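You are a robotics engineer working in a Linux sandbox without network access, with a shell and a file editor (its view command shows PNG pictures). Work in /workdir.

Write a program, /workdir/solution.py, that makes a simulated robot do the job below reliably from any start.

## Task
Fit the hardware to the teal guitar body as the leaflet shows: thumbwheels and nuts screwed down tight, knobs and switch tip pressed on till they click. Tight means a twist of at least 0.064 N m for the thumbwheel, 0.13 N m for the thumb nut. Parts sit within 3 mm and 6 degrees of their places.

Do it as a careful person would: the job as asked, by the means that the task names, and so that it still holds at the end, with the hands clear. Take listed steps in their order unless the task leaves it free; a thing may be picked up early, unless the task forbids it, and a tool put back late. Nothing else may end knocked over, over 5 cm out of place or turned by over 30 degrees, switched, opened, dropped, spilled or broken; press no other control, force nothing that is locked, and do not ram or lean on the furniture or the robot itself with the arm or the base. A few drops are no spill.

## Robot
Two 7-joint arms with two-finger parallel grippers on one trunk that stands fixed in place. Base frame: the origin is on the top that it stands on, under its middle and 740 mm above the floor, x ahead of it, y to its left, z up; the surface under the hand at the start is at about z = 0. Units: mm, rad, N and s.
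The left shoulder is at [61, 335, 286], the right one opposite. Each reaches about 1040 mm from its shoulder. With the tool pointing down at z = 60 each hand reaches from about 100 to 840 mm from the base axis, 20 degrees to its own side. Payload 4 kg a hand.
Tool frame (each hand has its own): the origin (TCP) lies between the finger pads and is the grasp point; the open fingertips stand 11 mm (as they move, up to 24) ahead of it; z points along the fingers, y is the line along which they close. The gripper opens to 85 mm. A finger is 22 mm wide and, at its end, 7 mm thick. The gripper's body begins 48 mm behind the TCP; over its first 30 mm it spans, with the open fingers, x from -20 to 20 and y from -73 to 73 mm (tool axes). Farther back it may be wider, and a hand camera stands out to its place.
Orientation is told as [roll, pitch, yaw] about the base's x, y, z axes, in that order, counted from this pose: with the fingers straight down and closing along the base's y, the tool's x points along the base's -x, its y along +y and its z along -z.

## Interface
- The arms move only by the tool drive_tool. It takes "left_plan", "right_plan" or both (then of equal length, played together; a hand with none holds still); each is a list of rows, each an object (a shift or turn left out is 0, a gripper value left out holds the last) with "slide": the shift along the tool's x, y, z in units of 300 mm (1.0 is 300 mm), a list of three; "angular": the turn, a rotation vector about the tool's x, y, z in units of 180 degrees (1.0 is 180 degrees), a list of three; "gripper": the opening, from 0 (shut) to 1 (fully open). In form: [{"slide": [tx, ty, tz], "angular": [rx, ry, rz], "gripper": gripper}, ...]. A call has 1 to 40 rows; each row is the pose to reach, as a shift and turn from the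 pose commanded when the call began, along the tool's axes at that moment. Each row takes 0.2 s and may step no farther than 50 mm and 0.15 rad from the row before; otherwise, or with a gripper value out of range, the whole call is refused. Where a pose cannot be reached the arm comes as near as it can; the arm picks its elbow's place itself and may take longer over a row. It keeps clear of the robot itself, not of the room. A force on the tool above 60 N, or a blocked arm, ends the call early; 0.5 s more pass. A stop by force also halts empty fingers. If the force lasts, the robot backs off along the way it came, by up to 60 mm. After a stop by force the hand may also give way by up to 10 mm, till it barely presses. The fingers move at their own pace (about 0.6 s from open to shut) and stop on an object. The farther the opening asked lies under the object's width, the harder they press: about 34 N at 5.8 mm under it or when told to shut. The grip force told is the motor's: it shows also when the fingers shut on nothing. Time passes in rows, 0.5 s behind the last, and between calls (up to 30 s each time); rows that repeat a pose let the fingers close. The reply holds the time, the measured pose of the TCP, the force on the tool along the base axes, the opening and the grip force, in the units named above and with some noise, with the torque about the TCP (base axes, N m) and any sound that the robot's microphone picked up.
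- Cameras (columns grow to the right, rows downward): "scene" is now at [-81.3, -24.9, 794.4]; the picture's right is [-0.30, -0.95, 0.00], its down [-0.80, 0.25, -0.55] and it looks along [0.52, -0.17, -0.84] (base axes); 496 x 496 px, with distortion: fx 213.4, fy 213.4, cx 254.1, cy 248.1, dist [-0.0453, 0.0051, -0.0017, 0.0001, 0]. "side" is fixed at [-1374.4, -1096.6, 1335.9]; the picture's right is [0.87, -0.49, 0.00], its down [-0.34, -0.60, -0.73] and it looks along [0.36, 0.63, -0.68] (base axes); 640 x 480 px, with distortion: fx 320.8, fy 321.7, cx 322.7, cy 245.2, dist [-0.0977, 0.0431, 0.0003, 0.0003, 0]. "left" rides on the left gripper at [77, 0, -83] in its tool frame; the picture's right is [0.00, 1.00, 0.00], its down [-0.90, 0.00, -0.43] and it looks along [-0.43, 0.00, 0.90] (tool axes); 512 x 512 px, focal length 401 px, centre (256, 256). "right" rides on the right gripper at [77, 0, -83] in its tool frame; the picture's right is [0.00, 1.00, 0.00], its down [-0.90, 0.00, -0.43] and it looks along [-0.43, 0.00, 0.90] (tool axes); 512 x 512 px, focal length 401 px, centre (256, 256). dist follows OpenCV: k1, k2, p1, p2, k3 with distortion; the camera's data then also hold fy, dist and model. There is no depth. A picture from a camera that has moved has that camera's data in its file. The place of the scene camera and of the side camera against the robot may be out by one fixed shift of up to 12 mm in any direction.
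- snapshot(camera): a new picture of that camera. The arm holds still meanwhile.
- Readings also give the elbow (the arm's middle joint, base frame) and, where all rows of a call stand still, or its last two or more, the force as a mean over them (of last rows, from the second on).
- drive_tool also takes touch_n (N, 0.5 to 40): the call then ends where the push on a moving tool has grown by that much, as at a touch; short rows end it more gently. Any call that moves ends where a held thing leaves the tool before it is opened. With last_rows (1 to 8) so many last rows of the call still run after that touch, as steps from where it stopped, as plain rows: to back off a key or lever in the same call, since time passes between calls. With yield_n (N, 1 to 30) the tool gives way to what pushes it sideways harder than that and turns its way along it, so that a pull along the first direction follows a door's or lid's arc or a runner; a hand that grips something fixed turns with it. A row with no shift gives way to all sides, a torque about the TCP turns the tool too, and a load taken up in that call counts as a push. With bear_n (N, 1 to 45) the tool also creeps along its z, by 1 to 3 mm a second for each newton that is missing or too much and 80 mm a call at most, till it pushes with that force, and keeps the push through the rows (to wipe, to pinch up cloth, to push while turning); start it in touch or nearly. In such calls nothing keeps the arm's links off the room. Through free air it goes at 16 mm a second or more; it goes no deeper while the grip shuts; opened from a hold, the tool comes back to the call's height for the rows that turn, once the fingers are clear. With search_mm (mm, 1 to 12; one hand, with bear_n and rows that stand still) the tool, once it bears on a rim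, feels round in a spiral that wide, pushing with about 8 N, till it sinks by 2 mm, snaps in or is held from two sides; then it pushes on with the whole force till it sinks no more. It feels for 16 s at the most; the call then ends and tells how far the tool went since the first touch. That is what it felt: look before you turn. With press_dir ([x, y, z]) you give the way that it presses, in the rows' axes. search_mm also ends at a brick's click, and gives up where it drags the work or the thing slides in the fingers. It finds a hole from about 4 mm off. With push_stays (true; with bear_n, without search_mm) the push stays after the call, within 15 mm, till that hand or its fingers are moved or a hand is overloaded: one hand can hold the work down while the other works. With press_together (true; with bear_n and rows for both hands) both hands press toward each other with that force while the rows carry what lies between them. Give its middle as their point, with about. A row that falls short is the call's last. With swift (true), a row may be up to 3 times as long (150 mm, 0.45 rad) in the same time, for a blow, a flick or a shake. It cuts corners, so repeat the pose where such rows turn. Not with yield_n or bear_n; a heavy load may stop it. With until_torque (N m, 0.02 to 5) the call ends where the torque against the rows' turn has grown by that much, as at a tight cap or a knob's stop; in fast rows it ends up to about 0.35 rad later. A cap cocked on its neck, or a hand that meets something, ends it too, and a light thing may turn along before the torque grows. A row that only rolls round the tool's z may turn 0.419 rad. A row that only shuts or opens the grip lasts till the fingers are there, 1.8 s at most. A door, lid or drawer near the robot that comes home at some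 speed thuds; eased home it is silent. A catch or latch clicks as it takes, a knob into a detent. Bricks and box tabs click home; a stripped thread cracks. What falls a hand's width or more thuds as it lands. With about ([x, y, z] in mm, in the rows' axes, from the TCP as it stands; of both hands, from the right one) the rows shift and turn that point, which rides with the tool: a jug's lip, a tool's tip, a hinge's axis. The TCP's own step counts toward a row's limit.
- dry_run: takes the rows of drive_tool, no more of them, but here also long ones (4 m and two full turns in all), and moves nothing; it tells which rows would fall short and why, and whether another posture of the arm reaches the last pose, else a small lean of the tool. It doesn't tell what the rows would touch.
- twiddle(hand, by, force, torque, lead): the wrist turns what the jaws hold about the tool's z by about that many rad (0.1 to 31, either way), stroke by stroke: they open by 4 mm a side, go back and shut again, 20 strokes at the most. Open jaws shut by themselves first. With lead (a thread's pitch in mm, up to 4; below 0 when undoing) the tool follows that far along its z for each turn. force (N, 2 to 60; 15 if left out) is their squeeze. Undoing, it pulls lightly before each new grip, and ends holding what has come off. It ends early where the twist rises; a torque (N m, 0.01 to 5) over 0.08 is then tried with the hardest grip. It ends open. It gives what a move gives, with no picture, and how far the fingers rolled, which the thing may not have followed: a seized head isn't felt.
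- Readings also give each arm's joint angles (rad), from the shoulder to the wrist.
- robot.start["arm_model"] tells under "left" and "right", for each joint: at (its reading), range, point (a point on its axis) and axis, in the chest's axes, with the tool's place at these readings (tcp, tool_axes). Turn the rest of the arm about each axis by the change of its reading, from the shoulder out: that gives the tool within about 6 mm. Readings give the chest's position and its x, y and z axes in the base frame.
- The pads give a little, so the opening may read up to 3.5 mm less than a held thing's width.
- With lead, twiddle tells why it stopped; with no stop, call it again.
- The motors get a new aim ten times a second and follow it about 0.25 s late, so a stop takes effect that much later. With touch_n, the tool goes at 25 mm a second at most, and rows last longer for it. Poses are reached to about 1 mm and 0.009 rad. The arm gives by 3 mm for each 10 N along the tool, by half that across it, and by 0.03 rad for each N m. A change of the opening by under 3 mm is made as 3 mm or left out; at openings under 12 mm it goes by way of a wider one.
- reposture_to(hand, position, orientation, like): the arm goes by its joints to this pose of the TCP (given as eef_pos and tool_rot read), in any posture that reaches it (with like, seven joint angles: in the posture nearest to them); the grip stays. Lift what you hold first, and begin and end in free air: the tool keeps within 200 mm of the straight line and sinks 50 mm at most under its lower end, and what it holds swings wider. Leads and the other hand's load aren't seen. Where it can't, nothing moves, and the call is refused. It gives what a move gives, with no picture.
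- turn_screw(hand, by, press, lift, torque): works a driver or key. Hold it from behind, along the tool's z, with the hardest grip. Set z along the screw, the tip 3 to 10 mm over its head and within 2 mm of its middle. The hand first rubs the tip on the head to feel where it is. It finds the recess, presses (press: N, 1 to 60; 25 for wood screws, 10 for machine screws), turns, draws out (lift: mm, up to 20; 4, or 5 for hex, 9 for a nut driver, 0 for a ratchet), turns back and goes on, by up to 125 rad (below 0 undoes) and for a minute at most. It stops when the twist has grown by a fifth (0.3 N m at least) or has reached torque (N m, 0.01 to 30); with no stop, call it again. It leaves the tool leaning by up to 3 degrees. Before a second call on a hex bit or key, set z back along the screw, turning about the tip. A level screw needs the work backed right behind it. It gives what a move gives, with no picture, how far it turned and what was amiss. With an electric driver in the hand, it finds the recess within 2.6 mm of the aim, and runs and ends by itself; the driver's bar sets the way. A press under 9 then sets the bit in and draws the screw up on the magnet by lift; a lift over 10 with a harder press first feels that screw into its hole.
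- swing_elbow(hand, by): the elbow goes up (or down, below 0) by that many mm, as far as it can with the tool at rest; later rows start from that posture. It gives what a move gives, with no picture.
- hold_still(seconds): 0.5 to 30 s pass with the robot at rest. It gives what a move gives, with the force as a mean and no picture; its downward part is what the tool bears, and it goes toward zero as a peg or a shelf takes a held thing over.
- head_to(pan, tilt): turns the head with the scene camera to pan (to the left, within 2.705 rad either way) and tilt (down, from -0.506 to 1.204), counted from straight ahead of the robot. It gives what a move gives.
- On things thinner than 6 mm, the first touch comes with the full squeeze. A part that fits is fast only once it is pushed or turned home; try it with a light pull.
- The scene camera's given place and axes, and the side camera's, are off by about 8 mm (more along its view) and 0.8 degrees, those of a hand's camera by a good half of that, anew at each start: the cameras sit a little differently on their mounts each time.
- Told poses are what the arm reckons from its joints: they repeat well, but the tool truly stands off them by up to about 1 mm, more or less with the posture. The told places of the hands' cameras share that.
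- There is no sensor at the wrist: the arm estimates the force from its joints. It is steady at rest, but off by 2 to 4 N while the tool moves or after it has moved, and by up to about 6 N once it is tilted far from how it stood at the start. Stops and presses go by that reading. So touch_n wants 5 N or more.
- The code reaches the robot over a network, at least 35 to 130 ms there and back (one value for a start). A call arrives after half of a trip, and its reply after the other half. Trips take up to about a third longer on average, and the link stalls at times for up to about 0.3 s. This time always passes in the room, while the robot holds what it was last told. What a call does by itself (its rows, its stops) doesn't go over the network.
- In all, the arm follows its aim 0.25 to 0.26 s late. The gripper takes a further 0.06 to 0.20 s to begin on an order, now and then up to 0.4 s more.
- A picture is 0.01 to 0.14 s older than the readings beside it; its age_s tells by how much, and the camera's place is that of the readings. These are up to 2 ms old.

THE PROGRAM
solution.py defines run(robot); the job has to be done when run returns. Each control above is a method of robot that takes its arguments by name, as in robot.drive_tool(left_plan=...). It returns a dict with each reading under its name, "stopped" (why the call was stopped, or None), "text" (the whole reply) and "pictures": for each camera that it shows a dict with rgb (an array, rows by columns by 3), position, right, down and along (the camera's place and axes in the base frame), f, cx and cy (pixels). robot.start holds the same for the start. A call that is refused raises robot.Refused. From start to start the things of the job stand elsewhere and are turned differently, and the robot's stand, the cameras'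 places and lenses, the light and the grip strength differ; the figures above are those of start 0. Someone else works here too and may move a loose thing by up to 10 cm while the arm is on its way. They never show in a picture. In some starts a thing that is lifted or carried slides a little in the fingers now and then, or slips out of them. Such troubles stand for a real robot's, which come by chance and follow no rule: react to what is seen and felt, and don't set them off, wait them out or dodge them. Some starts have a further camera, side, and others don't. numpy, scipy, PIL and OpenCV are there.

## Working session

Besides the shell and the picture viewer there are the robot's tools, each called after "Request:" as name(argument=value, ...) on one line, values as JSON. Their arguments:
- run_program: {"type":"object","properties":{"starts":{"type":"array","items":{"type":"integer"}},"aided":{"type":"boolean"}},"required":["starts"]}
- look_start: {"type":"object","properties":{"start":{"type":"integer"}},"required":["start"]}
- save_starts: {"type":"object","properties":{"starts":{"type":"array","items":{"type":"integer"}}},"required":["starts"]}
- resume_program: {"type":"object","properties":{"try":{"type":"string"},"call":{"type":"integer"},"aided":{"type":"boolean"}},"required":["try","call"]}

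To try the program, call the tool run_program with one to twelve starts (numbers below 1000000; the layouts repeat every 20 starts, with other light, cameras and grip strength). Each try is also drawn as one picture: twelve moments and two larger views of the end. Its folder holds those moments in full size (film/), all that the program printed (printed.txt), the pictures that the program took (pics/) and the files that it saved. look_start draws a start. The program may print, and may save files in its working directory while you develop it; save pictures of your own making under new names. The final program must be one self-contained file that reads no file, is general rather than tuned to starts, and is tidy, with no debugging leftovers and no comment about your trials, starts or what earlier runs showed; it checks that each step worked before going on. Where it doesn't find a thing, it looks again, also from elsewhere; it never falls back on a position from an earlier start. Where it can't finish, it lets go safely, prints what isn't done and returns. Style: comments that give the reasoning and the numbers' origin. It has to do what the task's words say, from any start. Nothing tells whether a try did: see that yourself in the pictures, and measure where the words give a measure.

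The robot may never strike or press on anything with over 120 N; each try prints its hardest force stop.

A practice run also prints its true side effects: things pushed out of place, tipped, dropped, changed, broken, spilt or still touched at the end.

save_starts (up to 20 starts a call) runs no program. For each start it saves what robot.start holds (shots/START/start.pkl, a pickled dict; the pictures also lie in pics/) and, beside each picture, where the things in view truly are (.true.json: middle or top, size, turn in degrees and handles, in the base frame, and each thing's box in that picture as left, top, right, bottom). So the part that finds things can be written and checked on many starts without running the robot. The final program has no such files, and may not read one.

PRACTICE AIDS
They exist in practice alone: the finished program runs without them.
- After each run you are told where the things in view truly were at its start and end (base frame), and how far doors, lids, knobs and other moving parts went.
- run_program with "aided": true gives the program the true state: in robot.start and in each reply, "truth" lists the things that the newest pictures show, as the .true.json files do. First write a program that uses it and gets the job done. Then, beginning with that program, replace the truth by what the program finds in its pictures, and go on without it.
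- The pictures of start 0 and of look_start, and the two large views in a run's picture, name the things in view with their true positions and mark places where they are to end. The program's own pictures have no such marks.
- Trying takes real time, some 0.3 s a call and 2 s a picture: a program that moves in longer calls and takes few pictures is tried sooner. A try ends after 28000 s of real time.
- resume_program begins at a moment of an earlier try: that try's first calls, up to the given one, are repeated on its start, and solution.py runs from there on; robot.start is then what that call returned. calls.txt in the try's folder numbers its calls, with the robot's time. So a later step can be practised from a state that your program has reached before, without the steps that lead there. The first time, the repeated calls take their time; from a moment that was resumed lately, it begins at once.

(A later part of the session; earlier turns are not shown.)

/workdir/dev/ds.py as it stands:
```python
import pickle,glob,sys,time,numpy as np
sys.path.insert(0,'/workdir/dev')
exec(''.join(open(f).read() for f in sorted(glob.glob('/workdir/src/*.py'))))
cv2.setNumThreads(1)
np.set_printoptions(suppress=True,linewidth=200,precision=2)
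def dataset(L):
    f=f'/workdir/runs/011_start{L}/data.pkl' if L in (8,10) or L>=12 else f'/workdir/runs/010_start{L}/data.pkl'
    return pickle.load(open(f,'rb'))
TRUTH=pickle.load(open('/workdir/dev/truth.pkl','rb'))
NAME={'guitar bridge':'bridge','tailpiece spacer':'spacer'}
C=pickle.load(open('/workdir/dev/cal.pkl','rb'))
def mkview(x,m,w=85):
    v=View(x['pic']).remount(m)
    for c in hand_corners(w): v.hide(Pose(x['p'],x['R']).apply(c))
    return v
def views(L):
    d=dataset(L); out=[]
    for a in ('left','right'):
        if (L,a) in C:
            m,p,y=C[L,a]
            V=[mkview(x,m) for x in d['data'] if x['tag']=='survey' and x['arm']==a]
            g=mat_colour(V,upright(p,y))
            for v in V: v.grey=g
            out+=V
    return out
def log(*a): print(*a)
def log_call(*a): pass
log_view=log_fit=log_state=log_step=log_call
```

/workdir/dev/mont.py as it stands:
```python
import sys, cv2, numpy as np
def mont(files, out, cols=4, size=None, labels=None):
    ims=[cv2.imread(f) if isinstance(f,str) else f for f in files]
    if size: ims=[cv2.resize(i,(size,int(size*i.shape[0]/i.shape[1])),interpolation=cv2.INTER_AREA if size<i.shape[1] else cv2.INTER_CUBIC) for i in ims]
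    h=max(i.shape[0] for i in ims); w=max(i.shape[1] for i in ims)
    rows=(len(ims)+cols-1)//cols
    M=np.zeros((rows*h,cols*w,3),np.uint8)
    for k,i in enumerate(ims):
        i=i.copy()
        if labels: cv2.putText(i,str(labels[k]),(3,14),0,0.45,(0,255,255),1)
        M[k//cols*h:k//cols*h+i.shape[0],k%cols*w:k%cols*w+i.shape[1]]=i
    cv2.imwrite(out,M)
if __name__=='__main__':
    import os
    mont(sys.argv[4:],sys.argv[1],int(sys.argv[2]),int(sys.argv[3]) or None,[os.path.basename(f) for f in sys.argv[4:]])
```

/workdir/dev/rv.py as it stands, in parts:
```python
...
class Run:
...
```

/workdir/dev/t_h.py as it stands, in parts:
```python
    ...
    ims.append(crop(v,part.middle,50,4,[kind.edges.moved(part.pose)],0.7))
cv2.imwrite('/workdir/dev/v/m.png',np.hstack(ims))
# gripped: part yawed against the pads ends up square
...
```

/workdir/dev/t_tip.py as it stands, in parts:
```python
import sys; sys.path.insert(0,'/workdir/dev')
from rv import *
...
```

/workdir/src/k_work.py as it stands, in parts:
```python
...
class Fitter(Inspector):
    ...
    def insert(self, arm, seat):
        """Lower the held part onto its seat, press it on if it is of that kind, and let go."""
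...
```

Request:
run_program(starts=[13,8,5,17,19,10])

```text
start 13: the program ran to its end; ended at 729 s after 580 calls; force stops 0; side effects: none; picture: runs/014_start13/film.png
truly, at the start (base frame, mm): tailpiece spacer middle [481.0, 215.0, 6.0], turned 132.0 degrees; guitar bridge middle [311.0, 72.0, 9.0], turned 140.0 degrees; tailpiece middle [417.0, 50.0, 8.0], turned -90.0 degrees; neck pickup middle [327.0, -629.0, 13.0], turned -152.0 degrees; pickup ring middle [92.0, -573.0, 4.0], turned 143.0 degrees; pickup ring middle [550.0, -699.0, 4.0], turned -153.0 degrees; pickguard middle [502.0, -483.0, 16.0], turned -76.0 degrees; switch ring middle [526.0, -581.0, 16.0], turned -76.0 degrees; thumbwheel middle [147.0, 92.0, 4.0], turned 134.0 degrees; thumb nut middle [582.0, 93.0, 6.0], turned 164.0 degrees; thumb nut middle [421.0, 232.0, 8.0], turned -18.0 degrees; volume knob middle [211.0, 228.0, 10.0], turned 89.0 degrees; volume knob middle [538.0, 67.0, 8.0], turned 102.0 degrees; tone knob middle [448.0, 142.0, 10.0], turned 169.0 degrees; tone knob middle [362.0, 190.0, 10.0], turned -59.0 degrees; switch tip middle [588.0, 147.0, 6.0], turned -108.0 degrees
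truly, at the end (base frame, mm): guitar bridge middle [311.0, 72.0, 9.0], turned 140.0 degrees; tailpiece middle [417.0, 50.0, 8.0], turned -90.0 degrees; neck pickup middle [348.0, -285.0, 45.0], turned -90.0 degrees; pickup ring middle [92.0, -573.0, 4.0], turned 143.0 degrees; bridge pickup middle [348.0, -188.0, 45.0], turned 90.0 degrees; pickup ring middle [550.0, -699.0, 4.0], turned -153.0 degrees; pickguard middle [502.0, -483.0, 16.0], turned -76.0 degrees; switch ring middle [526.0, -581.0, 16.0], turned -76.0 degrees; thumbwheel middle [176.0, 32.0, 5.0], turned 141.0 degrees; thumbwheel middle [147.0, 92.0, 4.0], turned 134.0 degrees; thumb nut middle [421.0, 232.0, 8.0], turned -18.0 degrees; volume knob middle [211.0, 228.0, 10.0], turned 89.0 degrees; volume knob middle [538.0, 67.0, 8.0], turned 102.0 degrees; tone knob middle [243.0, -75.0, 56.0], turned 139.0 degrees; tone knob middle [281.0, -40.0, 56.0], turned -44.0 degrees; valve cage middle [301.0, 550.0, 114.0], turned -90.0 degrees
Not done: thumbwheel, thumbwheel, bridge, spacer, spacer, tailpiece, thumb nut, thumb nut, pickup ring, pickup ring, pickguard, switch ring, volume knob, volume knob.

start 8: the program ran to its end; ended at 777 s after 568 calls; force stops 0; side effects: none; picture: runs/014_start8/film.png
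truly, at the start (base frame, mm): tailpiece spacer middle [560.0, 144.0, 4.0], turned 100.0 degrees; guitar bridge middle [154.0, 211.0, 8.0], turned 62.0 degrees; tailpiece middle [379.0, 145.0, 8.0], turned 85.0 degrees; neck pickup middle [196.0, -382.0, 13.0], turned 90.0 degrees; pickup ring middle [504.0, -578.0, 4.0], turned -87.0 degrees; bridge pickup middle [200.0, -513.0, 13.0], turned -131.0 degrees; pickup ring middle [329.0, -472.0, 6.0], turned 108.0 degrees; pickguard middle [518.0, -396.0, 15.0], turned -62.0 degrees; switch ring middle [564.0, -486.0, 14.0], turned -62.0 degrees; thumbwheel middle [285.0, 196.0, 6.0], turned 175.0 degrees; thumbwheel middle [237.0, 179.0, 6.0], turned 129.0 degrees; thumb nut middle [508.0, 204.0, 8.0], turned 43.0 degrees; thumb nut middle [466.0, 213.0, 8.0], turned -34.0 degrees; volume knob middle [104.0, 44.0, 8.0], turned 97.0 degrees; volume knob middle [400.0, 265.0, 10.0], turned -11.0 degrees; tone knob middle [420.0, 202.0, 10.0], turned 104.0 degrees
truly, at the end (base frame, mm): guitar bridge middle [154.0, 211.0, 8.0], turned 62.0 degrees; tailpiece middle [379.0, 145.0, 8.0], turned 85.0 degrees; neck pickup middle [348.0, -184.0, 45.0], turned 89.0 degrees; pickup ring middle [504.0, -578.0, 4.0], turned -87.0 degrees; bridge pickup middle [349.0, -87.0, 45.0], turned -90.0 degrees; pickup ring middle [329.0, -472.0, 6.0], turned 108.0 degrees; pickguard middle [518.0, -396.0, 15.0], turned -62.0 degrees; switch ring middle [564.0, -486.0, 14.0], turned -62.0 degrees; thumbwheel middle [285.0, 196.0, 6.0], turned 175.0 degrees; thumbwheel middle [237.0, 179.0, 6.0], turned 129.0 degrees; thumb nut middle [508.0, 204.0, 8.0], turned 43.0 degrees; thumb nut middle [466.0, 213.0, 8.0], turned -34.0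 degrees; volume knob middle [104.0, 44.0, 8.0], turned 97.0 degrees; volume knob middle [400.0, 265.0, 10.0], turned -11.0 degrees; tone knob middle [243.0, 25.0, 56.0], turned 59.0 degrees; tone knob middle [281.0, 60.0, 56.0], turned 20.0 degrees
Not done: thumbwheel, thumbwheel, bridge, spacer, spacer, tailpiece, thumb nut, thumb nut, pickup ring, pickup ring, pickguard, switch ring, volume knob, volume knob.

start 5: the program ran to its end; ended at 573 s after 425 calls; force stops 0; side effects: none; picture: runs/014_start5/film.png
truly, at the start (base frame, mm): guitar bridge middle [349.0, 248.0, 9.0], turned -101.0 degrees; tailpiece middle [505.0, 240.0, 8.0], turned 97.0 degrees; neck pickup middle [147.0, -251.0, 11.0], turned -176.0 degrees; pickup ring middle [292.0, -249.0, 6.0], turned -90.0 degrees; bridge pickup middle [309.0, -338.0, 13.0], turned 129.0 degrees; pickup ring middle [598.0, -279.0, 4.0], turned -78.0 degrees; pickguard middle [472.0, -322.0, 16.0], turned -91.0 degrees; switch ring middle [470.0, -423.0, 16.0], turned -91.0 degrees; thumbwheel middle [574.0, 285.0, 4.0], turned -30.0 degrees; thumb nut middle [429.0, 375.0, 8.0], turned 84.0 degrees; thumb nut middle [290.0, 418.0, 8.0], turned 108.0 degrees; volume knob middle [104.0, 241.0, 8.0], turned -114.0 degrees; volume knob middle [524.0, 369.0, 9.0], turned 124.0 degrees; tone knob middle [486.0, 422.0, 10.0], turned -61.0 degrees; tone knob middle [345.0, 353.0, 10.0], turned 70.0 degrees; leaflet middle [626.0, 0.0, 133.0], turned -90.0 degrees
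truly, at the end (base frame, mm): guitar bridge middle [349.0, 248.0, 9.0], turned -101.0 degrees; tailpiece middle [505.0, 240.0, 8.0], turned 97.0 degrees; neck pickup middle [348.0, -84.0, 45.0], turned 90.0 degrees; pickup ring middle [292.0, -249.0, 6.0], turned -90.0 degrees; bridge pickup middle [350.0, 12.0, 45.0], turned -90.0 degrees; pickup ring middle [598.0, -279.0, 4.0], turned -78.0 degrees; pickguard middle [472.0, -322.0, 16.0], turned -91.0 degrees; switch ring middle [470.0, -423.0, 16.0], turned -91.0 degrees; thumb nut middle [429.0, 375.0, 8.0], turned 84.0 degrees; thumb nut middle [290.0, 418.0, 8.0], turned 108.0 degrees; volume knob middle [104.0, 241.0, 8.0], turned -114.0 degrees; volume knob middle [524.0, 369.0, 9.0], turned 124.0 degrees; tone knob middle [243.0, 125.0, 56.0], turned -120.0 degrees; tone knob middle [281.0, 160.0, 56.0], turned 69.0 degrees; valve cage middle [301.0, 750.0, 114.0], turned -90.0 degrees; cage nut middle [301.0, 626.0, 66.0], turned -90.0 degrees
Trying again: neither hand gets to [173. 366.  59.].
Trying again: neither hand gets to [173. 366.  59.].
Trying again: neither hand gets to [173. 366.  59.].
Trying again: neither hand gets to [173. 366.  59.].
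Trying again: neither hand gets to [173. 366.  59.].
Trying again: neither hand gets to [173. 366.  59.].
Trying again: neither hand gets to [173. 366.  59.].
gave up neither hand gets to [173. 366.  59.]
Not done: thumbwheel, thumbwheel, bridge, spacer, spacer, tailpiece, thumb nut, thumb nut, pickup ring, pickup ring, pickguard, switch ring, switch tip, tone knob, tone knob, volume knob, volume knob.
Not done: thumbwheel, thumbwheel, bridge, spacer, spacer, tailpiece, thumb nut, thumb nut, pickup ring, pickup ring, pickguard, switch ring, switch tip, volume knob, volume knob.

start 17: the program ran to its end; ended at 1826 s after 1421 calls; force stops 0; side effects: va valve1 tipped; va valve1 was pushed out of place; picture: runs/014_start17/film.png
truly, at the start (base frame, mm): guitar bridge middle [177.0, 434.0, 8.0], turned 46.0 degrees; tailpiece middle [392.0, 333.0, 8.0], turned -84.0 degrees; neck pickup middle [490.0, -368.0, 12.0], turned 79.0 degrees; pickup ring middle [629.0, -284.0, 4.0], turned -5.0 degrees; bridge pickup middle [295.0, -365.0, 12.0], turned 83.0 degrees; pickup ring middle [225.0, -226.0, 6.0], turned -36.0 degrees; pickguard middle [441.0, -194.0, 16.0], turned -69.0 degrees; switch ring middle [477.0, -288.0, 16.0], turned -69.0 degrees; thumbwheel middle [136.0, 295.0, 4.0], turned -35.0 degrees; thumbwheel middle [352.0, 493.0, 6.0], turned -100.0 degrees; thumb nut middle [302.0, 347.0, 8.0], turned 58.0 degrees; thumb nut middle [427.0, 454.0, 8.0], turned -91.0 degrees; volume knob middle [522.0, 498.0, 9.0], turned 57.0 degrees; volume knob middle [372.0, 427.0, 10.0], turned -117.0 degrees; tone knob middle [589.0, 351.0, 8.0], turned -105.0 degrees; tone knob middle [528.0, 379.0, 9.0], turned -148.0 degrees
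truly, at the end (base frame, mm): tailpiece spacer middle [216.0, 373.0, 6.0], turned 94.0 degrees; guitar bridge middle [177.0, 434.0, 8.0], turned 46.0 degrees; tailpiece middle [392.0, 333.0, 8.0], turned -84.0 degrees; neck pickup middle [489.0, -468.0, 11.0], turned -80.0 degrees; pickup ring middle [629.0, -284.0, 4.0], turned -5.0 degrees; bridge pickup middle [349.0, 111.0, 45.0], turned 90.0 degrees; pickup ring middle [225.0, -226.0, 6.0], turned -36.0 degrees; pickguard middle [441.0, -194.0, 16.0], turned -69.0 degrees; switch ring middle [477.0, -288.0, 16.0], turned -69.0 degrees; thumbwheel middle [136.0, 295.0, 4.0], turned -35.0 degrees; thumbwheel middle [352.0, 493.0, 6.0], turned -100.0 degrees; thumb nut middle [302.0, 347.0, 8.0], turned 58.0 degrees; thumb nut middle [427.0, 454.0, 8.0], turned -91.0 degrees; volume knob middle [522.0, 498.0, 9.0], turned 57.0 degrees; volume knob middle [372.0, 427.0, 10.0], turned -117.0 degrees; tone knob middle [243.0, 225.0, 56.0], turned -180.0 degrees
The bridge pickup is not at [ 294. -367.]; looking for it.
Trying again: the neck pickup has left the fingers.
Trying again: no neck pickup is to be seen on the bench.
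Trying again: no neck pickup is to be seen on the bench.
Trying again: no neck pickup is to be seen on the bench.
Trying again: no neck pickup is to be seen on the bench.
Trying again: no neck pickup is to be seen on the bench.
Trying again: no neck pickup is to be seen on the bench.
gave up no neck pickup is to be seen on the bench
Not done: thumbwheel, thumbwheel, bridge, spacer, spacer, tailpiece, thumb nut, thumb nut, neck pickup, pickup ring, pickup ring, pickguard, switch ring, switch tip, tone knob, tone knob, volume knob, volume knob.
Trying again: the tone knob has left the fingers.
The tone knob is not at [320. 626.]; looking for it.
Trying again: no hand had room to take a tone knob.
Trying again: no hand had room to take a tone knob.
The tone knob is not at [433. 618.]; looking for it.
The tone knob is not at [312. 594.]; looking for it.
Trying again: no hand had room to take a tone knob.
The tone knob is not at [344. 603.]; looking for it.
Trying again: neither hand gets to [409. 680.  72.].
Trying again: neither hand gets to [409. 680.  72.].
Trying again: neither hand gets to [409. 680.  72.].
gave up neither hand gets to [409. 680.  72.]
Not done: thumbwheel, thumbwheel, bridge, spacer, spacer, tailpiece, thumb nut, thumb nut, neck pickup, pickup ring, pickup ring, pickguard, switch ring, tone knob, volume knob, volume knob.
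Not done: thumbwheel, thumbwheel, bridge, spacer, spacer, tailpiece, thumb nut, thumb nut, neck pickup, pickup ring, pickup ring, pickguard, switch ring, tone knob, volume knob, volume knob.

start 19: the program ran to its end; ended at 731 s after 562 calls; force stops 0; side effects: none; picture: runs/014_start19/film.png
truly, at the start (base frame, mm): tailpiece spacer middle [322.0, 413.0, 6.0], turned 132.0 degrees; guitar bridge middle [88.0, 449.0, 7.0], turned -118.0 degrees; tailpiece middle [335.0, 329.0, 8.0], turned -13.0 degrees; neck pickup middle [339.0, -289.0, 13.0], turned -5.0 degrees; pickup ring middle [523.0, -410.0, 4.0], turned -94.0 degrees; bridge pickup middle [141.0, -228.0, 13.0], turned -49.0 degrees; pickup ring middle [593.0, -262.0, 4.0], turned -117.0 degrees; pickguard middle [411.0, -230.0, 16.0], turned -91.0 degrees; switch ring middle [409.0, -331.0, 16.0], turned -91.0 degrees; thumbwheel middle [476.0, 341.0, 4.0], turned -77.0 degrees; thumbwheel middle [399.0, 450.0, 6.0], turned 97.0 degrees; thumb nut middle [428.0, 383.0, 8.0], turned 44.0 degrees; thumb nut middle [229.0, 350.0, 8.0], turned 3.0 degrees; volume knob middle [397.0, 286.0, 10.0], turned 30.0 degrees; volume knob middle [2.0, 196.0, 8.0], turned 30.0 degrees; tone knob middle [199.0, 405.0, 10.0], turned 120.0 degrees
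truly, at the end (base frame, mm): tailpiece spacer middle [178.0, 315.0, 6.0], turned 12.0 degrees; guitar bridge middle [88.0, 449.0, 7.0], turned -118.0 degrees; tailpiece middle [335.0, 329.0, 8.0], turned -13.0 degrees; neck pickup middle [299.0, -34.0, 45.0], turned 90.0 degrees; pickup ring middle [523.0, -410.0, 4.0], turned -94.0 degrees; bridge pickup middle [298.0, 63.0, 45.0], turned -90.0 degrees; pickup ring middle [593.0, -262.0, 4.0], turned -117.0 degrees; pickguard middle [411.0, -230.0, 16.0], turned -91.0 degrees; switch ring middle [409.0, -331.0, 16.0], turned -91.0 degrees; thumbwheel middle [476.0, 341.0, 4.0], turned -77.0 degrees; thumbwheel middle [399.0, 450.0, 6.0], turned 97.0 degrees; thumb nut middle [428.0, 383.0, 8.0], turned 44.0 degrees; thumb nut middle [229.0, 350.0, 8.0], turned 3.0 degrees; volume knob middle [397.0, 286.0, 10.0], turned 30.0 degrees; volume knob middle [2.0, 196.0, 8.0], turned 30.0 degrees; tone knob middle [231.0, 210.0, 56.0], turned 59.0 degrees
Not done: thumbwheel, thumbwheel, bridge, spacer, spacer, tailpiece, thumb nut, thumb nut, pickup ring, pickup ring, pickguard, switch ring, volume knob, volume knob.

start 10: the program ran to its end; ended at 151 s after 117 calls; force stops 0; side effects: none; picture: runs/014_start10/film.png
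truly, at the start (base frame, mm): tailpiece spacer middle [158.0, 229.0, 6.0], turned 160.0 degrees; guitar bridge middle [246.0, 96.0, 9.0], turned -99.0 degrees; tailpiece middle [484.0, 258.0, 8.0], turned -59.0 degrees; neck pickup middle [182.0, -418.0, 13.0], turned 60.0 degrees; pickup ring middle [287.0, -418.0, 6.0], turned -84.0 degrees; bridge pickup middle [149.0, -580.0, 13.0], turned 162.0 degrees; pickup ring middle [363.0, -552.0, 6.0], turned 39.0 degrees; pickguard middle [476.0, -440.0, 15.0], turned -87.0 degrees; switch ring middle [481.0, -541.0, 14.0], turned -87.0 degrees; thumbwheel middle [321.0, 102.0, 6.0], turned 137.0 degrees; thumbwheel middle [263.0, 156.0, 6.0], turned 89.0 degrees; thumb nut middle [15.0, 270.0, 6.0], turned -170.0 degrees; thumb nut middle [95.0, 70.0, 6.0], turned -112.0 degrees; volume knob middle [486.0, 173.0, 8.0], turned 170.0 degrees; tone knob middle [323.0, 273.0, 10.0], turned 44.0 degrees; tone knob middle [431.0, 152.0, 10.0], turned 103.0 degrees
truly, at the end (base frame, mm): tailpiece spacer middle [158.0, 229.0, 6.0], turned 160.0 degrees; tailpiece spacer middle [264.0, 207.0, 6.0], turned 21.0 degrees; guitar bridge middle [246.0, 96.0, 9.0], turned -99.0 degrees; tailpiece middle [484.0, 258.0, 8.0], turned -59.0 degrees; neck pickup middle [182.0, -418.0, 13.0], turned 60.0 degrees; pickup ring middle [287.0, -418.0, 6.0], turned -84.0 degrees; bridge pickup middle [149.0, -580.0, 13.0], turned 162.0 degrees; pickup ring middle [363.0, -552.0, 6.0], turned 39.0 degrees; pickguard middle [476.0, -440.0, 15.0], turned -87.0 degrees; switch ring middle [481.0, -541.0, 14.0], turned -87.0 degrees; thumbwheel middle [321.0, 102.0, 6.0], turned 137.0 degrees; thumbwheel middle [263.0, 156.0, 6.0],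 turned 89.0 degrees; thumb nut middle [15.0, 270.0, 6.0], turned -170.0 degrees; thumb nut middle [95.0, 70.0, 6.0], turned -112.0 degrees; volume knob middle [486.0, 173.0, 8.0], turned 170.0 degrees; tone knob middle [323.0, 273.0, 10.0], turned 44.0 degrees
Stopped math domain error
Not done: thumbwheel, thumbwheel, bridge, spacer, spacer, tailpiece, thumb nut, thumb nut, bridge pickup, neck pickup, pickup ring, pickup ring, pickguard, switch ring, switch tip, tone knob, tone knob, volume knob, volume knob.
```

```bash
cd /workdir; tail -22 runs/014_start10/log.txt | cut -c1-200; grep -v ' found ' runs/014_start13/log.txt | cut -c1-210 | tail -n +5
```

```text
     3 #0        swing_elbow {'hand': 'right', 'by': 300} -> None | right hand out of reach, approached as far as the arm can: row 1
    20 #1 body from above 1.07 [ 304. -132.   46.] -1.57
    76 #10 body from above 1.03 [ 301. -135.   46.] -1.57
   144 #21 STOP Traceback (most recent call last):
  File "solution.py", line 2132, in run
    fitter.survey()
    ~~~~~~~~~~~~~^^
  File "solution.py", line 1468, in survey
    self.calibrate(arm)
    ~~~~~~~~~~~~~~^^^^^
  File "solution.py", line 1441, in calibrate
    views += self.look_from(arm, [Choice(2 * abs(arm.polar(pose)[5] - roll) + 2 * abs(lean - best_lean), pose)
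                                                 ~~~~~~~~~^^^^^^
  File "solution.py", line 476, in polar
    last_joint = -self.side * self.joints_for(pose)[6]
                              ~~~~~~~~~~~~~~~^^^^^^
  File "solution.py", line 450, in joints_for
    return [-self.side * azimuth, math.atan2(upper @ out, upper[2]), 0.0, math.acos(min(1.0, upper @ fore)),
                                                                          ~~~~~~~~~^^^^^^^^^^^^^^^^^^^^^^^^
ValueError: math domain error

   151 #21 END cpu 4.76
   164 #25 calibrated right [ 1.3  -1.5   2.21] [0.05 0.23 0.1 ] [ 348.64 -188.37   46.24] -89.94 0.96 8
   224 #33 calibrated left [ 0.93  1.3  -6.34] [-0.9   0.49 -0.19] [ 349.34 -186.71   45.62] -89.9 0.97 8
   224 #33 --- bridge pickup [  0.   0. -12.]
   224 #33 move bridge pickup right cost 2.14 w 38 lean -0.45 from [ 145.49 -444.48   11.  ] to [ 349.34 -186.71   33.62]
   275 #35 loose bridge pickup at [ 145.   -444.04   11.83] off [-0.49  0.44  0.83] 0.0 match 0.8 paint 1.0
   279 #35 down 0.07 [ 0.05 -0.62  0.07] lift 0.7
   281 #35 shut 38.1 of 38 moved [ 0.05 -0.72 -0.03] lift 1.1
   294 #37 held bridge pickup [-0.09  0.26 -0.07] [-0.19  0.01 -0.18] [0.81] | [-0.09  0.26 -0.07] [-0.19  0.01 -0.18] [0.81] |
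   294 #37 body off [-0.65 -1.76  0.24] -0.06 match [0.74 0.76] points 1238
   298 #37 above [0.18 0.23 3.07] 0.29 depth wanted 10.8
   304 #37        drive_tool {'touch_n': 7} -> stopped in row 26 (right hand): the force on the tool changed by as much as was asked; the commanded pose now lies on the row's line, as far along as the tool got 
   305 #37 lowered [ -0.42  -0.07 -11.03] 0.11 depth 11.03 force [ 0.1 -0.6  2.8] lift 3.0
   305 #37 eased depth 11.03 lift 3.0
   317 #39 body off [-0.09 -0.07  0.12] -0.03 match [0.67 0.59] points 1352
   317 #39 seat bridge pickup off [ 0.13 -0.85  0.34] angle 0.1 match [0.82 0.89]
   317 #39 --- neck pickup [ 97.   0. -12.]
   317 #39 move neck pickup right cost 0.22 w 38 lean 0.0 from [ 326.53 -629.59   13.  ] to [ 348.62 -285.55   33.98]
   329 #41 loose neck pickup at [ 326.17 -628.84   12.4 ] off [-0.36  0.75 -0.6 ] 0.0 match 0.87 paint 1.0
   333 #41 down 0.23 [-0.17 -0.26  0.23] lift 1.8
   336 #41 shut 38.1 of 38 moved [0.13 0.54 0.13] lift 2.0
   347 #43 held neck pickup [-0.07  0.18 -0.94] [ 0.59 -0.13 -0.06] [0.66] | [ 0.13  0.19 -1.16] [ 0.47  0.12 -0.13] [0.66] |
   347 #43 body off [-0.11  0.45  0.05] 0.07 match [0.88 0.76] points 462
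   351 #43 above [-0.32 -0.01  3.9 ] 0.12 depth wanted 10.8
   357 #43 lowered [ -0.42  -0.11 -11.5 ] 0.21 depth 11.5 force [-0.8  0.4  4.4] lift 4.5
   359 #43 eased depth 11.4 lift 2.3
   368 #45 body off [0.11 0.03 0.06] 0.06 match [0.8  0.77] points 446
   368 #45 seat neck pickup off [-0.08  0.79 -0.31] angle 0.1 match [0.86 0.86]
   368 #45 --- switch tip [152.  84.  10.]
   388 #47 loose switch tip at [587.19 148.15   6.66] off [-0.41  2.13  0.61] -2.94 match 0.77 paint 1.0
   388 #47       hole 16 [31. 30. 29. 29. 30. 30. 29. 28. 27. 27. 27. 27. 27. 26. 25. 25. 26.]
   388 #47 --- switch tip [152.  84.  10.]
   388 #47 move switch tip left cost 0.19 w 16 lean 0.0 from [587.19 148.15   6.05] to [656.   153.29   6.05]
   404 #49 loose switch tip at [587.46 148.09   7.41] off [ 0.4  -0.1   1.36] -0.07 match 0.89 paint 1.0
   409 #49 down 0.08 [-0.26 -0.09  0.08] lift -1.0
   411 #49 shut 16.4 of 16 moved [-0.26 -0.09  0.08] lift -1.1
   418 #50 held switch tip [0.08 0.   1.3 ] [-0.  0.  0.] [0.53] | [ 0.07 -0.    1.75] [-0.   20.64  0.  ] [0.53] |
   422 #50 put down 1.26 3.7
   427 #50 --- switch tip [152.  84.  10.]
   427 #50 move switch tip right cost 2.46 w 12.1 lean 0.84 from [648.34 153.69   6.07] to [660.   213.29   0.  ]
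   452 #52 loose switch tip at [647.33 150.66   7.11] off [-1.01 -3.16  1.04] -0.09 match 0.76 paint 1.0
   455 #52 down -0.2 [ 0.21 -0.01 -0.2 ] lift -0.3
   457 #52 shut 12.4 of 12.1 moved [ 0.21 -0.01 -0.2 ] lift -0.7
   468 #53 held switch tip [0.45 0.15 0.49] [ 0.    0.03 -0.  ] [0.83] | [1.01 0.13 1.13] [ 0.  -8.3 -0. ] [0.72] |
   472 #53 put down 0.51 0.2
   474 #53 --- switch tip [152.  84.  10.]
   474 #53 move switch tip left cost 2.39 w 12.1 lean 0.3 from [659.88 213.33   8.  ] to [ 432.76 -339.85   56.09]
   500 #55 loose switch tip at [660.12 214.89   7.44] off [ 0.24  1.56 -0.56] 0.0 match 0.86 paint 1.0
   500 #55       hole 16 [130. 130. 130. 129. 129. 129. 129. 127. 126. 124. 123. 123. 124. 124. 123. 123. 123.]
   504 #55 down -0.01 [ 0.37 -0.11 -0.01] lift -1.1
   506 #55 shut 12.4 of 12.1 moved [ 0.37 -0.11 -0.01] lift -0.9
   522 #57 held switch tip [0.08 0.32 0.05] [-0.    0.05 -0.  ] [0.45] | [ 0.94  0.35 -2.5 ] [  0.   -21.01   0.  ] [0.45] |
   522 #57 body off [0.93 1.13 0.15] 0.03 match [0.88 0.23] points 228
   526 #57 above [0.3  0.13 3.36] 0.36 depth wanted 6.8
   528 #57 lowered [ -0.2    0.03 -10.84] 0.36 depth 10.84 force [ 0.4 -0.7 -0.1] lift 0.9
   530 #57        drive_tool {'bear_n': 19, 'press_dir': [-0.2947186482684242, -1.5637989776016918e-08, 0.9555840718444567]} -> None | heard: snap
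   536 #57 pressed 19 depth 13.62 True
   548 #57 eased depth 14.83 lift 4.8
   560 #59 body off [ 0.04 -0.48 -0.26] -0.09 match [0.93 0.14] points 49
   560 #59 seat switch tip off [-0.33 -0.22 -1.17] angle 0.0 match [0.87 0.84]
   560 #59 --- tone knob [-113. -106.    2.]
   560 #59 move tone knob left cost 0.21 w 25.22 lean 0.0 from [448.43 142.09  10.  ] to [243.38 -74.45  47.99]
   574 #61 loose tone knob at [446.93 143.75   6.48] off [-1.5   1.66 -3.52] 0.0 match 0.68 paint 1.0
   574 #61       hole 16 [54. 54. 55. 55. 56. 56. 57. 57. 57. 57. 58. 58. 59. 59. 60. 60. 60.]
   574 #61 --- tone knob [-113. -106.    2.]
   574 #61 move tone knob left cost 0.21 w 25.22 lean 0.0 from [446.93 143.75  10.  ] to [243.38 -74.45  47.99]
   586 #63 loose tone knob at [447.48 142.86   8.19] off [ 0.55 -0.89 -1.81] -0.0 match 0.67 paint 1.0
   586 #63       hole 16 [64. 64. 65. 65. 65. 66. 66. 66. 66. 67. 67. 67. 68. 69. 69. 70. 70.]
   591 #63 down 0.51 [-0.38 -0.06  0.51] lift -0.6
   593 #63 shut 24.8 of 25.22 moved [-0.48 -0.06  0.41] lift -0.7
   605 #65 held tone knob [-0.28  0.12 -1.29] [ 0.    0.09 -0.  ] [0.7] | [-0.02 -0.11 -1.11] [-0.    3.45  0.  ] [0.79] |
   605 #65 body off [-0.38  0.81 -0.73] 0.06 match [0.71 0.7 ] points 725
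   609 #65 above [-0.67 -0.39  3.32] 0.28 depth wanted 8.3
   612 #65 lowered [ -0.17  -0.29 -10.38] 0.28 depth 10.38 force [-0.6 -0.5  3.7] lift 3.8
   614 #65        drive_tool {'bear_n': 19, 'press_dir': [0.0015267257222341725, -1.51270705010617e-08, 0.9999988345536054]} -> None | heard: snap
   614 #65 pressed 19 depth 11.78 True
   621 #65 eased depth 11.98 lift 1.2
   632 #67 body off [ 0.14 -0.09  0.12] -0.04 match [0.56 0.68] points 613
   632 #67 seat tone knob off [ 0.29 -0.14 -0.05] angle 0.0 match [0.81 0.81]
   632 #67 --- tone knob [-148.  -68.    2.]
   632 #67 move tone knob right cost 0.54 w 25.22 lean 0.0 from [362.68 191.75  10.  ] to [281.08 -38.66  47.37]
   658 #69 loose tone knob at [361.23 188.4    6.49] off [-1.45 -3.35 -3.51] 0.0 match 0.7 paint 1.0
   658 #69       hole 16 [50. 50. 50. 51. 51. 52. 53. 53. 55. 55. 56. 57. 57. 59. 60. 61. 63.]
   658 #69 --- tone knob [-148.  -68.    2.]
   658 #69 move tone knob right cost 0.24 w 25.22 lean 0.0 from [361.23 188.4   10.  ] to [281.08 -38.66  47.37]
   668 #71 loose tone knob at [361.58 188.11   5.87] off [ 0.35 -0.29 -4.13] 0.0 match 0.72 paint 1.0
   668 #71       hole 16 [56. 56. 56. 58. 58. 59. 60. 60. 60. 62. 63. 64. 64. 65. 67. 68. 70.]
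   668 #71 --- tone knob [-148.  -68.    2.]
   668 #71 move tone knob right cost 0.79 w 25.22 lean 0.0 from [361.58 188.11   5.87] to [281.08 -38.66  47.37]
   679 #73 loose tone knob at [361.58 188.07   6.05] off [ 0.   -0.04  0.19] -0.0 match 0.69 paint 1.0
   679 #73       hole 16 [57. 58. 59. 59. 59. 59. 61. 62. 62. 63. 64. 64. 66. 67. 68. 70. 71.]
   684 #73 down 0.04 [ 0.02 -0.27  0.04] lift 1.4
   686 #73 shut 24.5 of 25.22 moved [-0.18 -0.17 -0.06] lift 0.9
   697 #75 held tone knob [ 0.14  0.12 -2.33] [-0.    0.08  0.  ] [0.78] | [ 0.05  0.15 -2.41] [ 0.    2.92 -0.  ] [0.9] |
   697 #75 body off [-0.14 -1.82  0.71] -0.05 match [0.72 0.48] points 871
   701 #75 above [ 0.   -0.11  3.39] 0.3 depth wanted 8.3
   704 #75 lowered [ -0.6   -1.21 -11.81] 0.15 depth 11.81 force [ 0.3 -3.8  5.1] lift 4.6
   706 #75        drive_tool {'bear_n': 19, 'press_dir': [0.050991638684749443, 2.580629756162929e-08, 0.9986990801959533]} -> None | heard: snap
   707 #75 pressed 19 depth 13.61 True
   711 #75 eased depth 13.61 lift 1.9
   722 #77 body off [-0.14  0.25  0.37] 0.12 match [0.73 0.71] points 750
   722 #77 seat tone knob off [ 0.4  -0.11  0.1 ] angle 0.0 match [0.92 0.8 ]
   728 #77 END cpu 46.57
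```

```bash
cd /workdir; cat runs/014_start17/log.txt | cut -c1-220 | awk 'NR>20' | grep -v 'no view' | head -170
```

```text
   233 #33 found bridge pickup [ 294.47 -366.69   13.  ] 1.46  [np.float64(0.86)]
   233 #33 found tone knob [526.05 378.16  10.  ] 0.0  [np.float64(0.82)]
   233 #33 found switch ring [ 477.67 -288.54   15.5 ] -0.0  [np.float64(0.81)]
   233 #33 found bridge [174.41 431.92   4.5 ] 0.79  [np.float64(0.81)]
   233 #33 found switch tip [468.16 389.83   8.05] 0.98 lies [np.float64(0.8)]
   233 #33 found spacer [213.17 373.91   6.  ] 0.0  [np.float64(0.8)]
   233 #33 --- bridge pickup [  0.   0. -12.]
   233 #33 move bridge pickup right cost 2.31 w 70 lean -0.45 from [ 294.47 -366.69   13.  ] to [348.13 112.16  33.32]
   271 #33        swing_elbow {'hand': 'right', 'by': 300} -> None | right hand out of reach, approached as far as the arm can: row 1
   287 #35 loose bridge pickup at [ 295.11 -366.82   11.41] off [ 0.64 -0.13 -1.59] -0.01 match 0.4 paint 1.0
   293 #36 found bridge pickup [ 215.07 -356.69   13.  ] 1.35  [np.float64(0.75)]
   293 #36 --- bridge pickup [  0.   0. -12.]
   293 #36 move bridge pickup left cost 1.02 w 38 lean 0.0 from [ 215.07 -356.69   13.  ] to [348.13 112.16  33.32]
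   317 #38 loose bridge pickup at [ 215.34 -355.91   12.22] off [ 0.26  0.79 -0.78] -0.01 match 0.78 paint 1.0
   321 #38 down 0.01 [0.26 0.51 0.01] lift -2.0
   324 #38 shut 38.4 of 38 moved [0.36 0.71 0.31] lift -1.4
   336 #40 held bridge pickup [-0.1   0.57 -0.3 ] [ 4.08 -0.25 -0.17] [0.75] | [-0.11  0.58 -0.29] [ 4.05 -0.33 -0.18] [0.75] |
   336 #40 body off [-0.12  0.17  0.09] 0.06 match [0.85 0.68] points 739
   341 #40 above [0.18 0.09 3.53] 0.13 depth wanted 10.8
   346 #40        drive_tool {'touch_n': 7} -> stopped in row 25 (left hand): the force on the tool changed by as much as was asked; the commanded pose now lies on the row's line, as far along as the tool got | stopped i
   348 #40 lowered [ 0.18 -0.11 -9.17] 0.18 depth 9.17 force [-3.6 -0.9 -2.6] lift 1.4
   364 #40        drive_tool {'bear_n': 10, 'press_dir': [-0.004504511666250725, -6.0325762539074326e-05, 0.9999898528162428], 'search_mm': 4} -> stopped in row 5 (left hand): it sank and bears again, or is held from two
   366 #40 searched [ -0.12   0.79 -10.77] depth 10.7 force [-1.9  1.8 -3.8]
   366 #40 eased depth 10.7 lift 0.2
   377 #42 body off [-0.17  0.03  0.09] -0.07 match [0.76 0.7 ] points 598
   377 #42 seat bridge pickup off [-0.68  0.13  0.91] angle 0.1 match [0.84 0.83]
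   377 #42 --- neck pickup [ 97.   0. -12.]
   377 #42 move neck pickup right cost 0.4 w 38 lean 0.0 from [ 490.26 -369.25   11.  ] to [347.87  15.37  33.5 ]
   397 #44 loose neck pickup at [ 490.13 -368.6    12.  ] off [-0.14  0.65  1.  ] -0.0 match 0.85 paint 1.0
   402 #44 down -0.17 [-0.13 -0.1  -0.17] lift -0.8
   404 #44 shut 38.1 of 38 moved [ 0.07  0.1  -0.67] lift 0.4
   407 #44        drive_tool {} -> stopped in row 6 (right hand): the held thing left the tool; the commanded pose is now the measured one | stopped in row 6 (right hand): the held thing left the tool; the commanded pose
   418 #45 TROUBLE the neck pickup has left the fingers
   432 #45        swing_elbow {'hand': 'left', 'by': 300} -> None | left hand out of reach, approached as far as the arm can: row 1
   570 #66 --- neck pickup [ 97.   0. -12.]
   674 #82 TROUBLE no neck pickup is to be seen on the bench
   680 #82 --- neck pickup [ 97.   0. -12.]
   776 #98 TROUBLE no neck pickup is to be seen on the bench
   782 #98 --- neck pickup [ 97.   0. -12.]
   860 #109        swing_elbow {'hand': 'right', 'by': 300} -> None | right hand out of reach, approached as far as the arm can: row 1
   888 #114 TROUBLE no neck pickup is to be seen on the bench
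   894 #114 --- neck pickup [ 97.   0. -12.]
   993 #130 TROUBLE no neck pickup is to be seen on the bench
   998 #130 --- neck pickup [ 97.   0. -12.]
  1056 #139        swing_elbow {'hand': 'left', 'by': 300} -> None | left hand out of reach, approached as far as the arm can: row 1
  1105 #146 TROUBLE no neck pickup is to be seen on the bench
  1111 #146 --- neck pickup [ 97.   0. -12.]
  1206 #162 TROUBLE no neck pickup is to be seen on the bench
  1211 #162 --- neck pickup [ 97.   0. -12.]
  1290 #173        swing_elbow {'hand': 'right', 'by': 300} -> None | right hand out of reach, approached as far as the arm can: row 1
  1318 #178 TROUBLE no neck pickup is to be seen on the bench
  1318 #178 GAVE UP Traceback (most recent call last):
  File "solution.py", line 2137, in run
    if gave < 3: fitter.fit(kind, seat)
                 ~~~~~~~~~~^^^^^^^^^^^^
  File "solution.py", line 2063, in fit
    self.step_towards(kind, seat)
    ~~~~~~~~~~~~~~~~~^^^^^^^^^^^^
  File "solution.py", line 2021, in step_towards
    return self.seek(kind)
           ~~~~~~~~~^^^^^^
  File "solution.py", line 1530, in seek
    raise Trouble(f'no {kind.name} is to be seen on the bench')
<run_path>.Trouble: no neck pickup is to be seen on the bench

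  1324 #178 --- switch tip [152.  84.  10.]
  1339 #180 loose switch tip at [467.92 390.42   7.43] off [-0.31  0.64 -0.62] -0.33 match 0.8 paint 1.0
  1339 #180       hole 16 [41. 40. 41. 39. 28. 23. 20. 19. 20. 21. 22. 27. 37. 40. 41. 41. 41.]
  1339 #180 --- switch tip [152.  84.  10.]
  1339 #180 move switch tip left cost 1.77 w 12.1 lean -0.45 from [467.92 390.42   8.05] to [677.66 362.5    6.05]
  1359 #182 loose switch tip at [467.51 389.53   7.82] off [-0.53 -0.82 -0.23] 0.03 match 0.71 paint 1.0
  1363 #182 down 0.05 [ 0.43 -0.1   0.05] lift -2.3
  1365 #182 shut 12.5 of 12.1 moved [ 0.43 -0.1   0.05] lift -2.5
  1379 #183 held switch tip [-0.47 -0.87 -0.9 ] [-0.    0.02 -0.  ] [0.64] | [-0.26 -0.28 -0.73] [-0.   -4.97 -0.  ] [0.53] |
  1383 #183 put down 0.89 1.2
  1385 #183 --- switch tip [152.  84.  10.]
  1385 #183 move switch tip left cost 2.87 w 12.1 lean 0.84 from [672.37 368.9    6.04] to [660.   428.16   0.  ]
  1400 #184        swing_elbow {'hand': 'left', 'by': 300} -> None | left hand out of reach, approached as far as the arm can: row 1
  1408 #185 loose switch tip at [672.09 367.24   7.44] off [-0.36 -1.73  1.4 ] -0.02 match 0.79 paint 1.0
  1412 #185 down 0.57 [-0.32 -0.02  0.57] lift -1.1
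  1414 #185 shut 12.5 of 12.1 moved [-0.32 -0.02  0.57] lift -1.2
  1425 #186 held switch tip [ 1.26 -0.92  1.39] [-0.    0.02  0.  ] [0.87] | [ 1.72 -0.29  1.93] [ 0.   -6.25 -0.  ] [0.68] |
  1429 #186 put down -0.62 0.5
  1431 #186 --- switch tip [152.  84.  10.]
  1431 #186 move switch tip left cost 1.41 w 12.1 lean 0.0 from [660.3  428.44   8.  ] to [431.89 -39.6   55.5 ]
  1443 #188 loose switch tip at [661.5  429.21   7.44] off [ 1.2   0.77 -0.56] 0.0 match 0.83 paint 1.0
  1443 #188       hole 16 [121. 122. 122. 121. 121. 120. 120. 120. 120. 120. 120. 120. 120. 120. 120. 120. 120.]
  1447 #188 down -0.54 [-0.    0.19 -0.54] lift -1.5
  1449 #188 shut 12.5 of 12.1 moved [-0.    0.19 -0.44] lift -1.3
  1466 #190 held switch tip [0.09 0.52 1.06] [-0.   -0.04 -0.  ] [0.69] | [0.04 0.74 0.91] [ 0.    2.94 -0.  ] [0.77] |
  1466 #190 body off [ 0.49 -0.1  -0.27] 0.12 match [0.85 0.65] points 240
  1470 #190 above [ 0.22 -0.42  3.95] 0.33 depth wanted 6.8
  1473 #190 lowered [  0.22  -0.12 -10.85] 0.33 depth 10.85 force [-0.6 -0.6 -1.6] lift 0.6
  1475 #190        drive_tool {'bear_n': 19, 'press_dir': [-0.0006857175091626837, -1.3952894555119637e-08, 0.9999997648957208]} -> None | heard: snap
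  1480 #190 pressed 19 depth 12.95 True
  1486 #190 eased depth 13.05 lift 3.4
  1497 #192 body off [-0.   -0.36  0.35] -0.21 match [0.96 0.8 ] points 95
  1497 #192 seat switch tip off [ 0.53 -0.02 -0.41] angle 0.0 match [0.74 0.81]
  1497 #192 --- tone knob [-113. -106.    2.]
  1497 #192 move tone knob left cost 1.09 w 25.22 lean -0.15 from [526.05 378.16  10.  ] to [242.7  225.16  47.58]
  1512 #194 loose tone knob at [528.07 378.78   9.15] off [ 2.02  0.62 -0.85] 0.0 match 0.69 paint 1.0
  1512 #194       hole 16 [82. 82. 84. 85. 86. 87. 88. 90. 90. 91. 93. 92. 93. 93. 93. 94. 94.]
  1517 #194 down -0.23 [-0.05  0.02 -0.23] lift -3.3
  1519 #194 shut 24.3 of 25.22 moved [-0.15 -0.08  0.17] lift -1.9
  1530 #196 held tone knob [-0.04  0.2  -0.03] [ 0.   -0.06 -0.  ] [0.67] | [-0.07  0.08 -0.05] [-0.   -2.28  0.  ] [0.65] |
  1530 #196 body off [-0.87 -0.23 -0.18] 0.03 match [0.64 0.69] points 606
  1534 #196 above [ 0.12 -0.53  3.68] 0.23 depth wanted 8.3
  1537 #196        drive_tool {'touch_n': 7} -> stopped in row 11 (left hand): the force on the tool changed by as much as was asked; the commanded pose now lies on the row's line, as far along as the tool got | stopped 
  1540 #196 lowered [ 1.02 -0.23 -8.72] 0.4 depth 8.71 force [ 0.4  0.  -1.9] lift 0.2
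  1541 #196        drive_tool {'bear_n': 19, 'press_dir': [0.1444924297105264, 0.004947508914681362, 0.9894935370743396]} -> None | heard: snap
  1547 #196 pressed 19 depth 11.31 True
  1549 #196 eased depth 11.31 lift 3.0
  1560 #198 body off [ 0.12 -0.    0.03] -0.04 match [0.59 0.66] points 468
  1560 #198 seat tone knob off [-0.41 -0.13 -0.52] angle 0.0 match [0.8  0.79]
  1560 #198 --- tone knob [-148.  -68.    2.]
  1560 #198 move tone knob left cost 1.29 w 25.22 lean -0.3 from [587.36 350.12   8.  ] to [280.   259.88  47.43]
  1572 #200 loose tone knob at [587.79 349.42   5.73] off [ 0.44 -0.7  -2.27] -0.0 match 0.82 paint 1.0
  1572 #200       hole 16 [68. 69. 70. 69. 69. 68. 67. 66. 66. 67. 66. 65. 65. 65. 65. 66. 64.]
  1576 #200 down 0.08 [ 0.05 -0.06  0.08] lift -0.9
  1578 #200 shut 24.8 of 25.22 moved [-0.15 -0.06  0.18] lift -2.1
  1582 #200        drive_tool {} -> stopped in row 9 (left hand): the held thing left the tool; the commanded pose is now the measured one | stopped in row 9 (left hand): the held thing left the tool; the commanded pose 
  1590 #201 TROUBLE the tone knob has left the fingers
  1618 #206 found tone knob [319.81 626.19   8.  ] -0.0  [np.float64(0.56)]
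  1623 #206 --- tone knob [-148.  -68.    2.]
  1678 #216 found tone knob [432.99 617.75   8.  ] -0.0  [np.float64(0.48)]
  1678 #216 TROUBLE no hand had room to take a tone knob
  1683 #216 --- tone knob [-148.  -68.    2.]
  1707 #221 TROUBLE no hand had room to take a tone knob
  1714 #221 --- tone knob [-148.  -68.    2.]
  1714 #221 move tone knob left cost 2.57 w 25.22 lean -0.15 from [432.99 617.75   8.  ] to [280.   259.88  47.43]
  1724 #222 loose tone knob at [431.72 618.1    6.72] off [-1.27  0.35 -1.28] 0.0 match 0.25 paint 0.0
  1748 #226        swing_elbow {'hand': 'left', 'by': 300} -> None | left hand out of reach, approached as far as the arm can: row 1
  1755 #227 found tone knob [311.91 593.87   8.  ] 0.0  [np.float64(0.57)]
  1755 #227 --- tone knob [-148.  -68.    2.]
  1791 #233 found tone knob [343.61 602.57   8.  ] 0.0  [np.float64(0.54)]
  1791 #233 TROUBLE no hand had room to take a tone knob
  1794 #233 --- tone knob [-148.  -68.    2.]
  1794 #233 move tone knob left cost 1.04 w 25.22 lean -0.15 from [343.61 602.57   8.  ] to [280.   259.88  47.43]
  1808 #235       wider [ 9.8  -8.95 22.97] [ 0. -0. -0.] [0.17 0.12] [0.4  0.13]
  1808 #235 loose tone knob at [353.93 597.02  29.63] off [10.32 -5.56 21.63] -0.0 match 0.26 paint 1.0
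  1815 #236 found tone knob [404.86 675.71  12.61] 0.79 lies [np.float64(0.55)]
  1815 #236 --- tone knob [-148.  -68.    2.]
  1815 #236 TROUBLE neither hand gets to [409. 680.  72.]
  1818 #236 --- tone knob [-148.  -68.    2.]
  1818 #236 TROUBLE neither hand gets to [409. 680.  72.]
  1820 #236 --- tone knob [-148.  -68.    2.]
  1820 #236 TROUBLE neither hand gets to [409. 680.  72.]
  1822 #236 --- tone knob [-148.  -68.    2.]
  1822 #236 TROUBLE neither hand gets to [409. 680.  72.]
  1822 #236 GAVE UP Traceback (most recent call last):
  File "solution.py", line 2137, in run
    if gave < 3: fitter.fit(kind, seat)
                 ~~~~~~~~~~^^^^^^^^^^^^
  File "solution.py", line 2063, in fit
    self.step_towards(kind, seat)
    ~~~~~~~~~~~~~~~~~^^^^^^^^^^^^
  File "solution.py", line 2024, in step_towards
    return self.tell_ends(part)
           ~~~~~~~~~~~~~~^^^^^^
  File "solution.py", line 1695, in tell_ends
    arm, pose = self.handiest(poses, hand_balls(2 * kind.radius, 30), obstacles)
                ~~~~~~~~~~~~~^^^^^^^^^^^^^^^^^^^^^^^^^^^^^^^^^^^^^^^^^^^^^^^^^^^
  File "solution.py", line 1551, in handiest
    raise Trouble(f'neither hand gets to {poses[0].p.round()}')
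<run_path>.Trouble: neither hand gets to [409. 680.  72.]

  1826 #236 END cpu 162.27
```

```bash
cd /workdir; cat > dev/t_v.py <<'EOF'
import sys; sys.path.insert(0,'/workdir/dev')
from rv import *
R=Run(sys.argv[1]); ns=[int(a) for a in sys.argv[2:]]
ims=[]
for n in ns:
    v=R[n]; im=(255*(v.rgb[...,::-1]/255)**.75).astype(np.uint8).copy(); cv2.putText(im,f'#{n} {v.meta["arm"]} {v.tool.p.round()}',(3,14),0,0.5,(0,255,255),1); ims.append(im)
w=min(4,len(ims)); ims+=[ims[0]*0]*(-len(ims)%w)
im=np.vstack([np.hstack(ims[k:k+w]) for k in range(0,len(ims),w)])
if w==4: im=cv2.resize(im,None,fx=.8,fy=.8,interpolation=cv2.INTER_AREA)
cv2.imwrite('/workdir/dev/v/m.png',im)
EOF
python dev/t_v.py 014_start17 44 45 46 47 200 201 202 203 204 205 206 235; grep -n 'left the tool' runs/014_start17/log.txt | cut -c1-500; sed -n 1,5p runs/014_start17/calls.txt; grep -E '^ *[0-9]+[ :].* (40[3-9]|41[0-9])\.' runs/014_start17/calls.txt | head -30
```

```text
52:   407 #44        drive_tool {} -> stopped in row 6 (right hand): the held thing left the tool; the commanded pose is now the measured one | stopped in row 6 (right hand): the held thing left the tool; the commanded pose is now the measured one
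141:  1582 #200        drive_tool {} -> stopped in row 9 (left hand): the held thing left the tool; the commanded pose is now the measured one | stopped in row 9 (left hand): the held thing left the tool; the commanded pose is now the measured one
1 0.3 s dry_run
2 6.1 s drive_tool
3 9.5 s drive_tool
4 11.1 s swing_elbow
5 12.2 s hold_still
```

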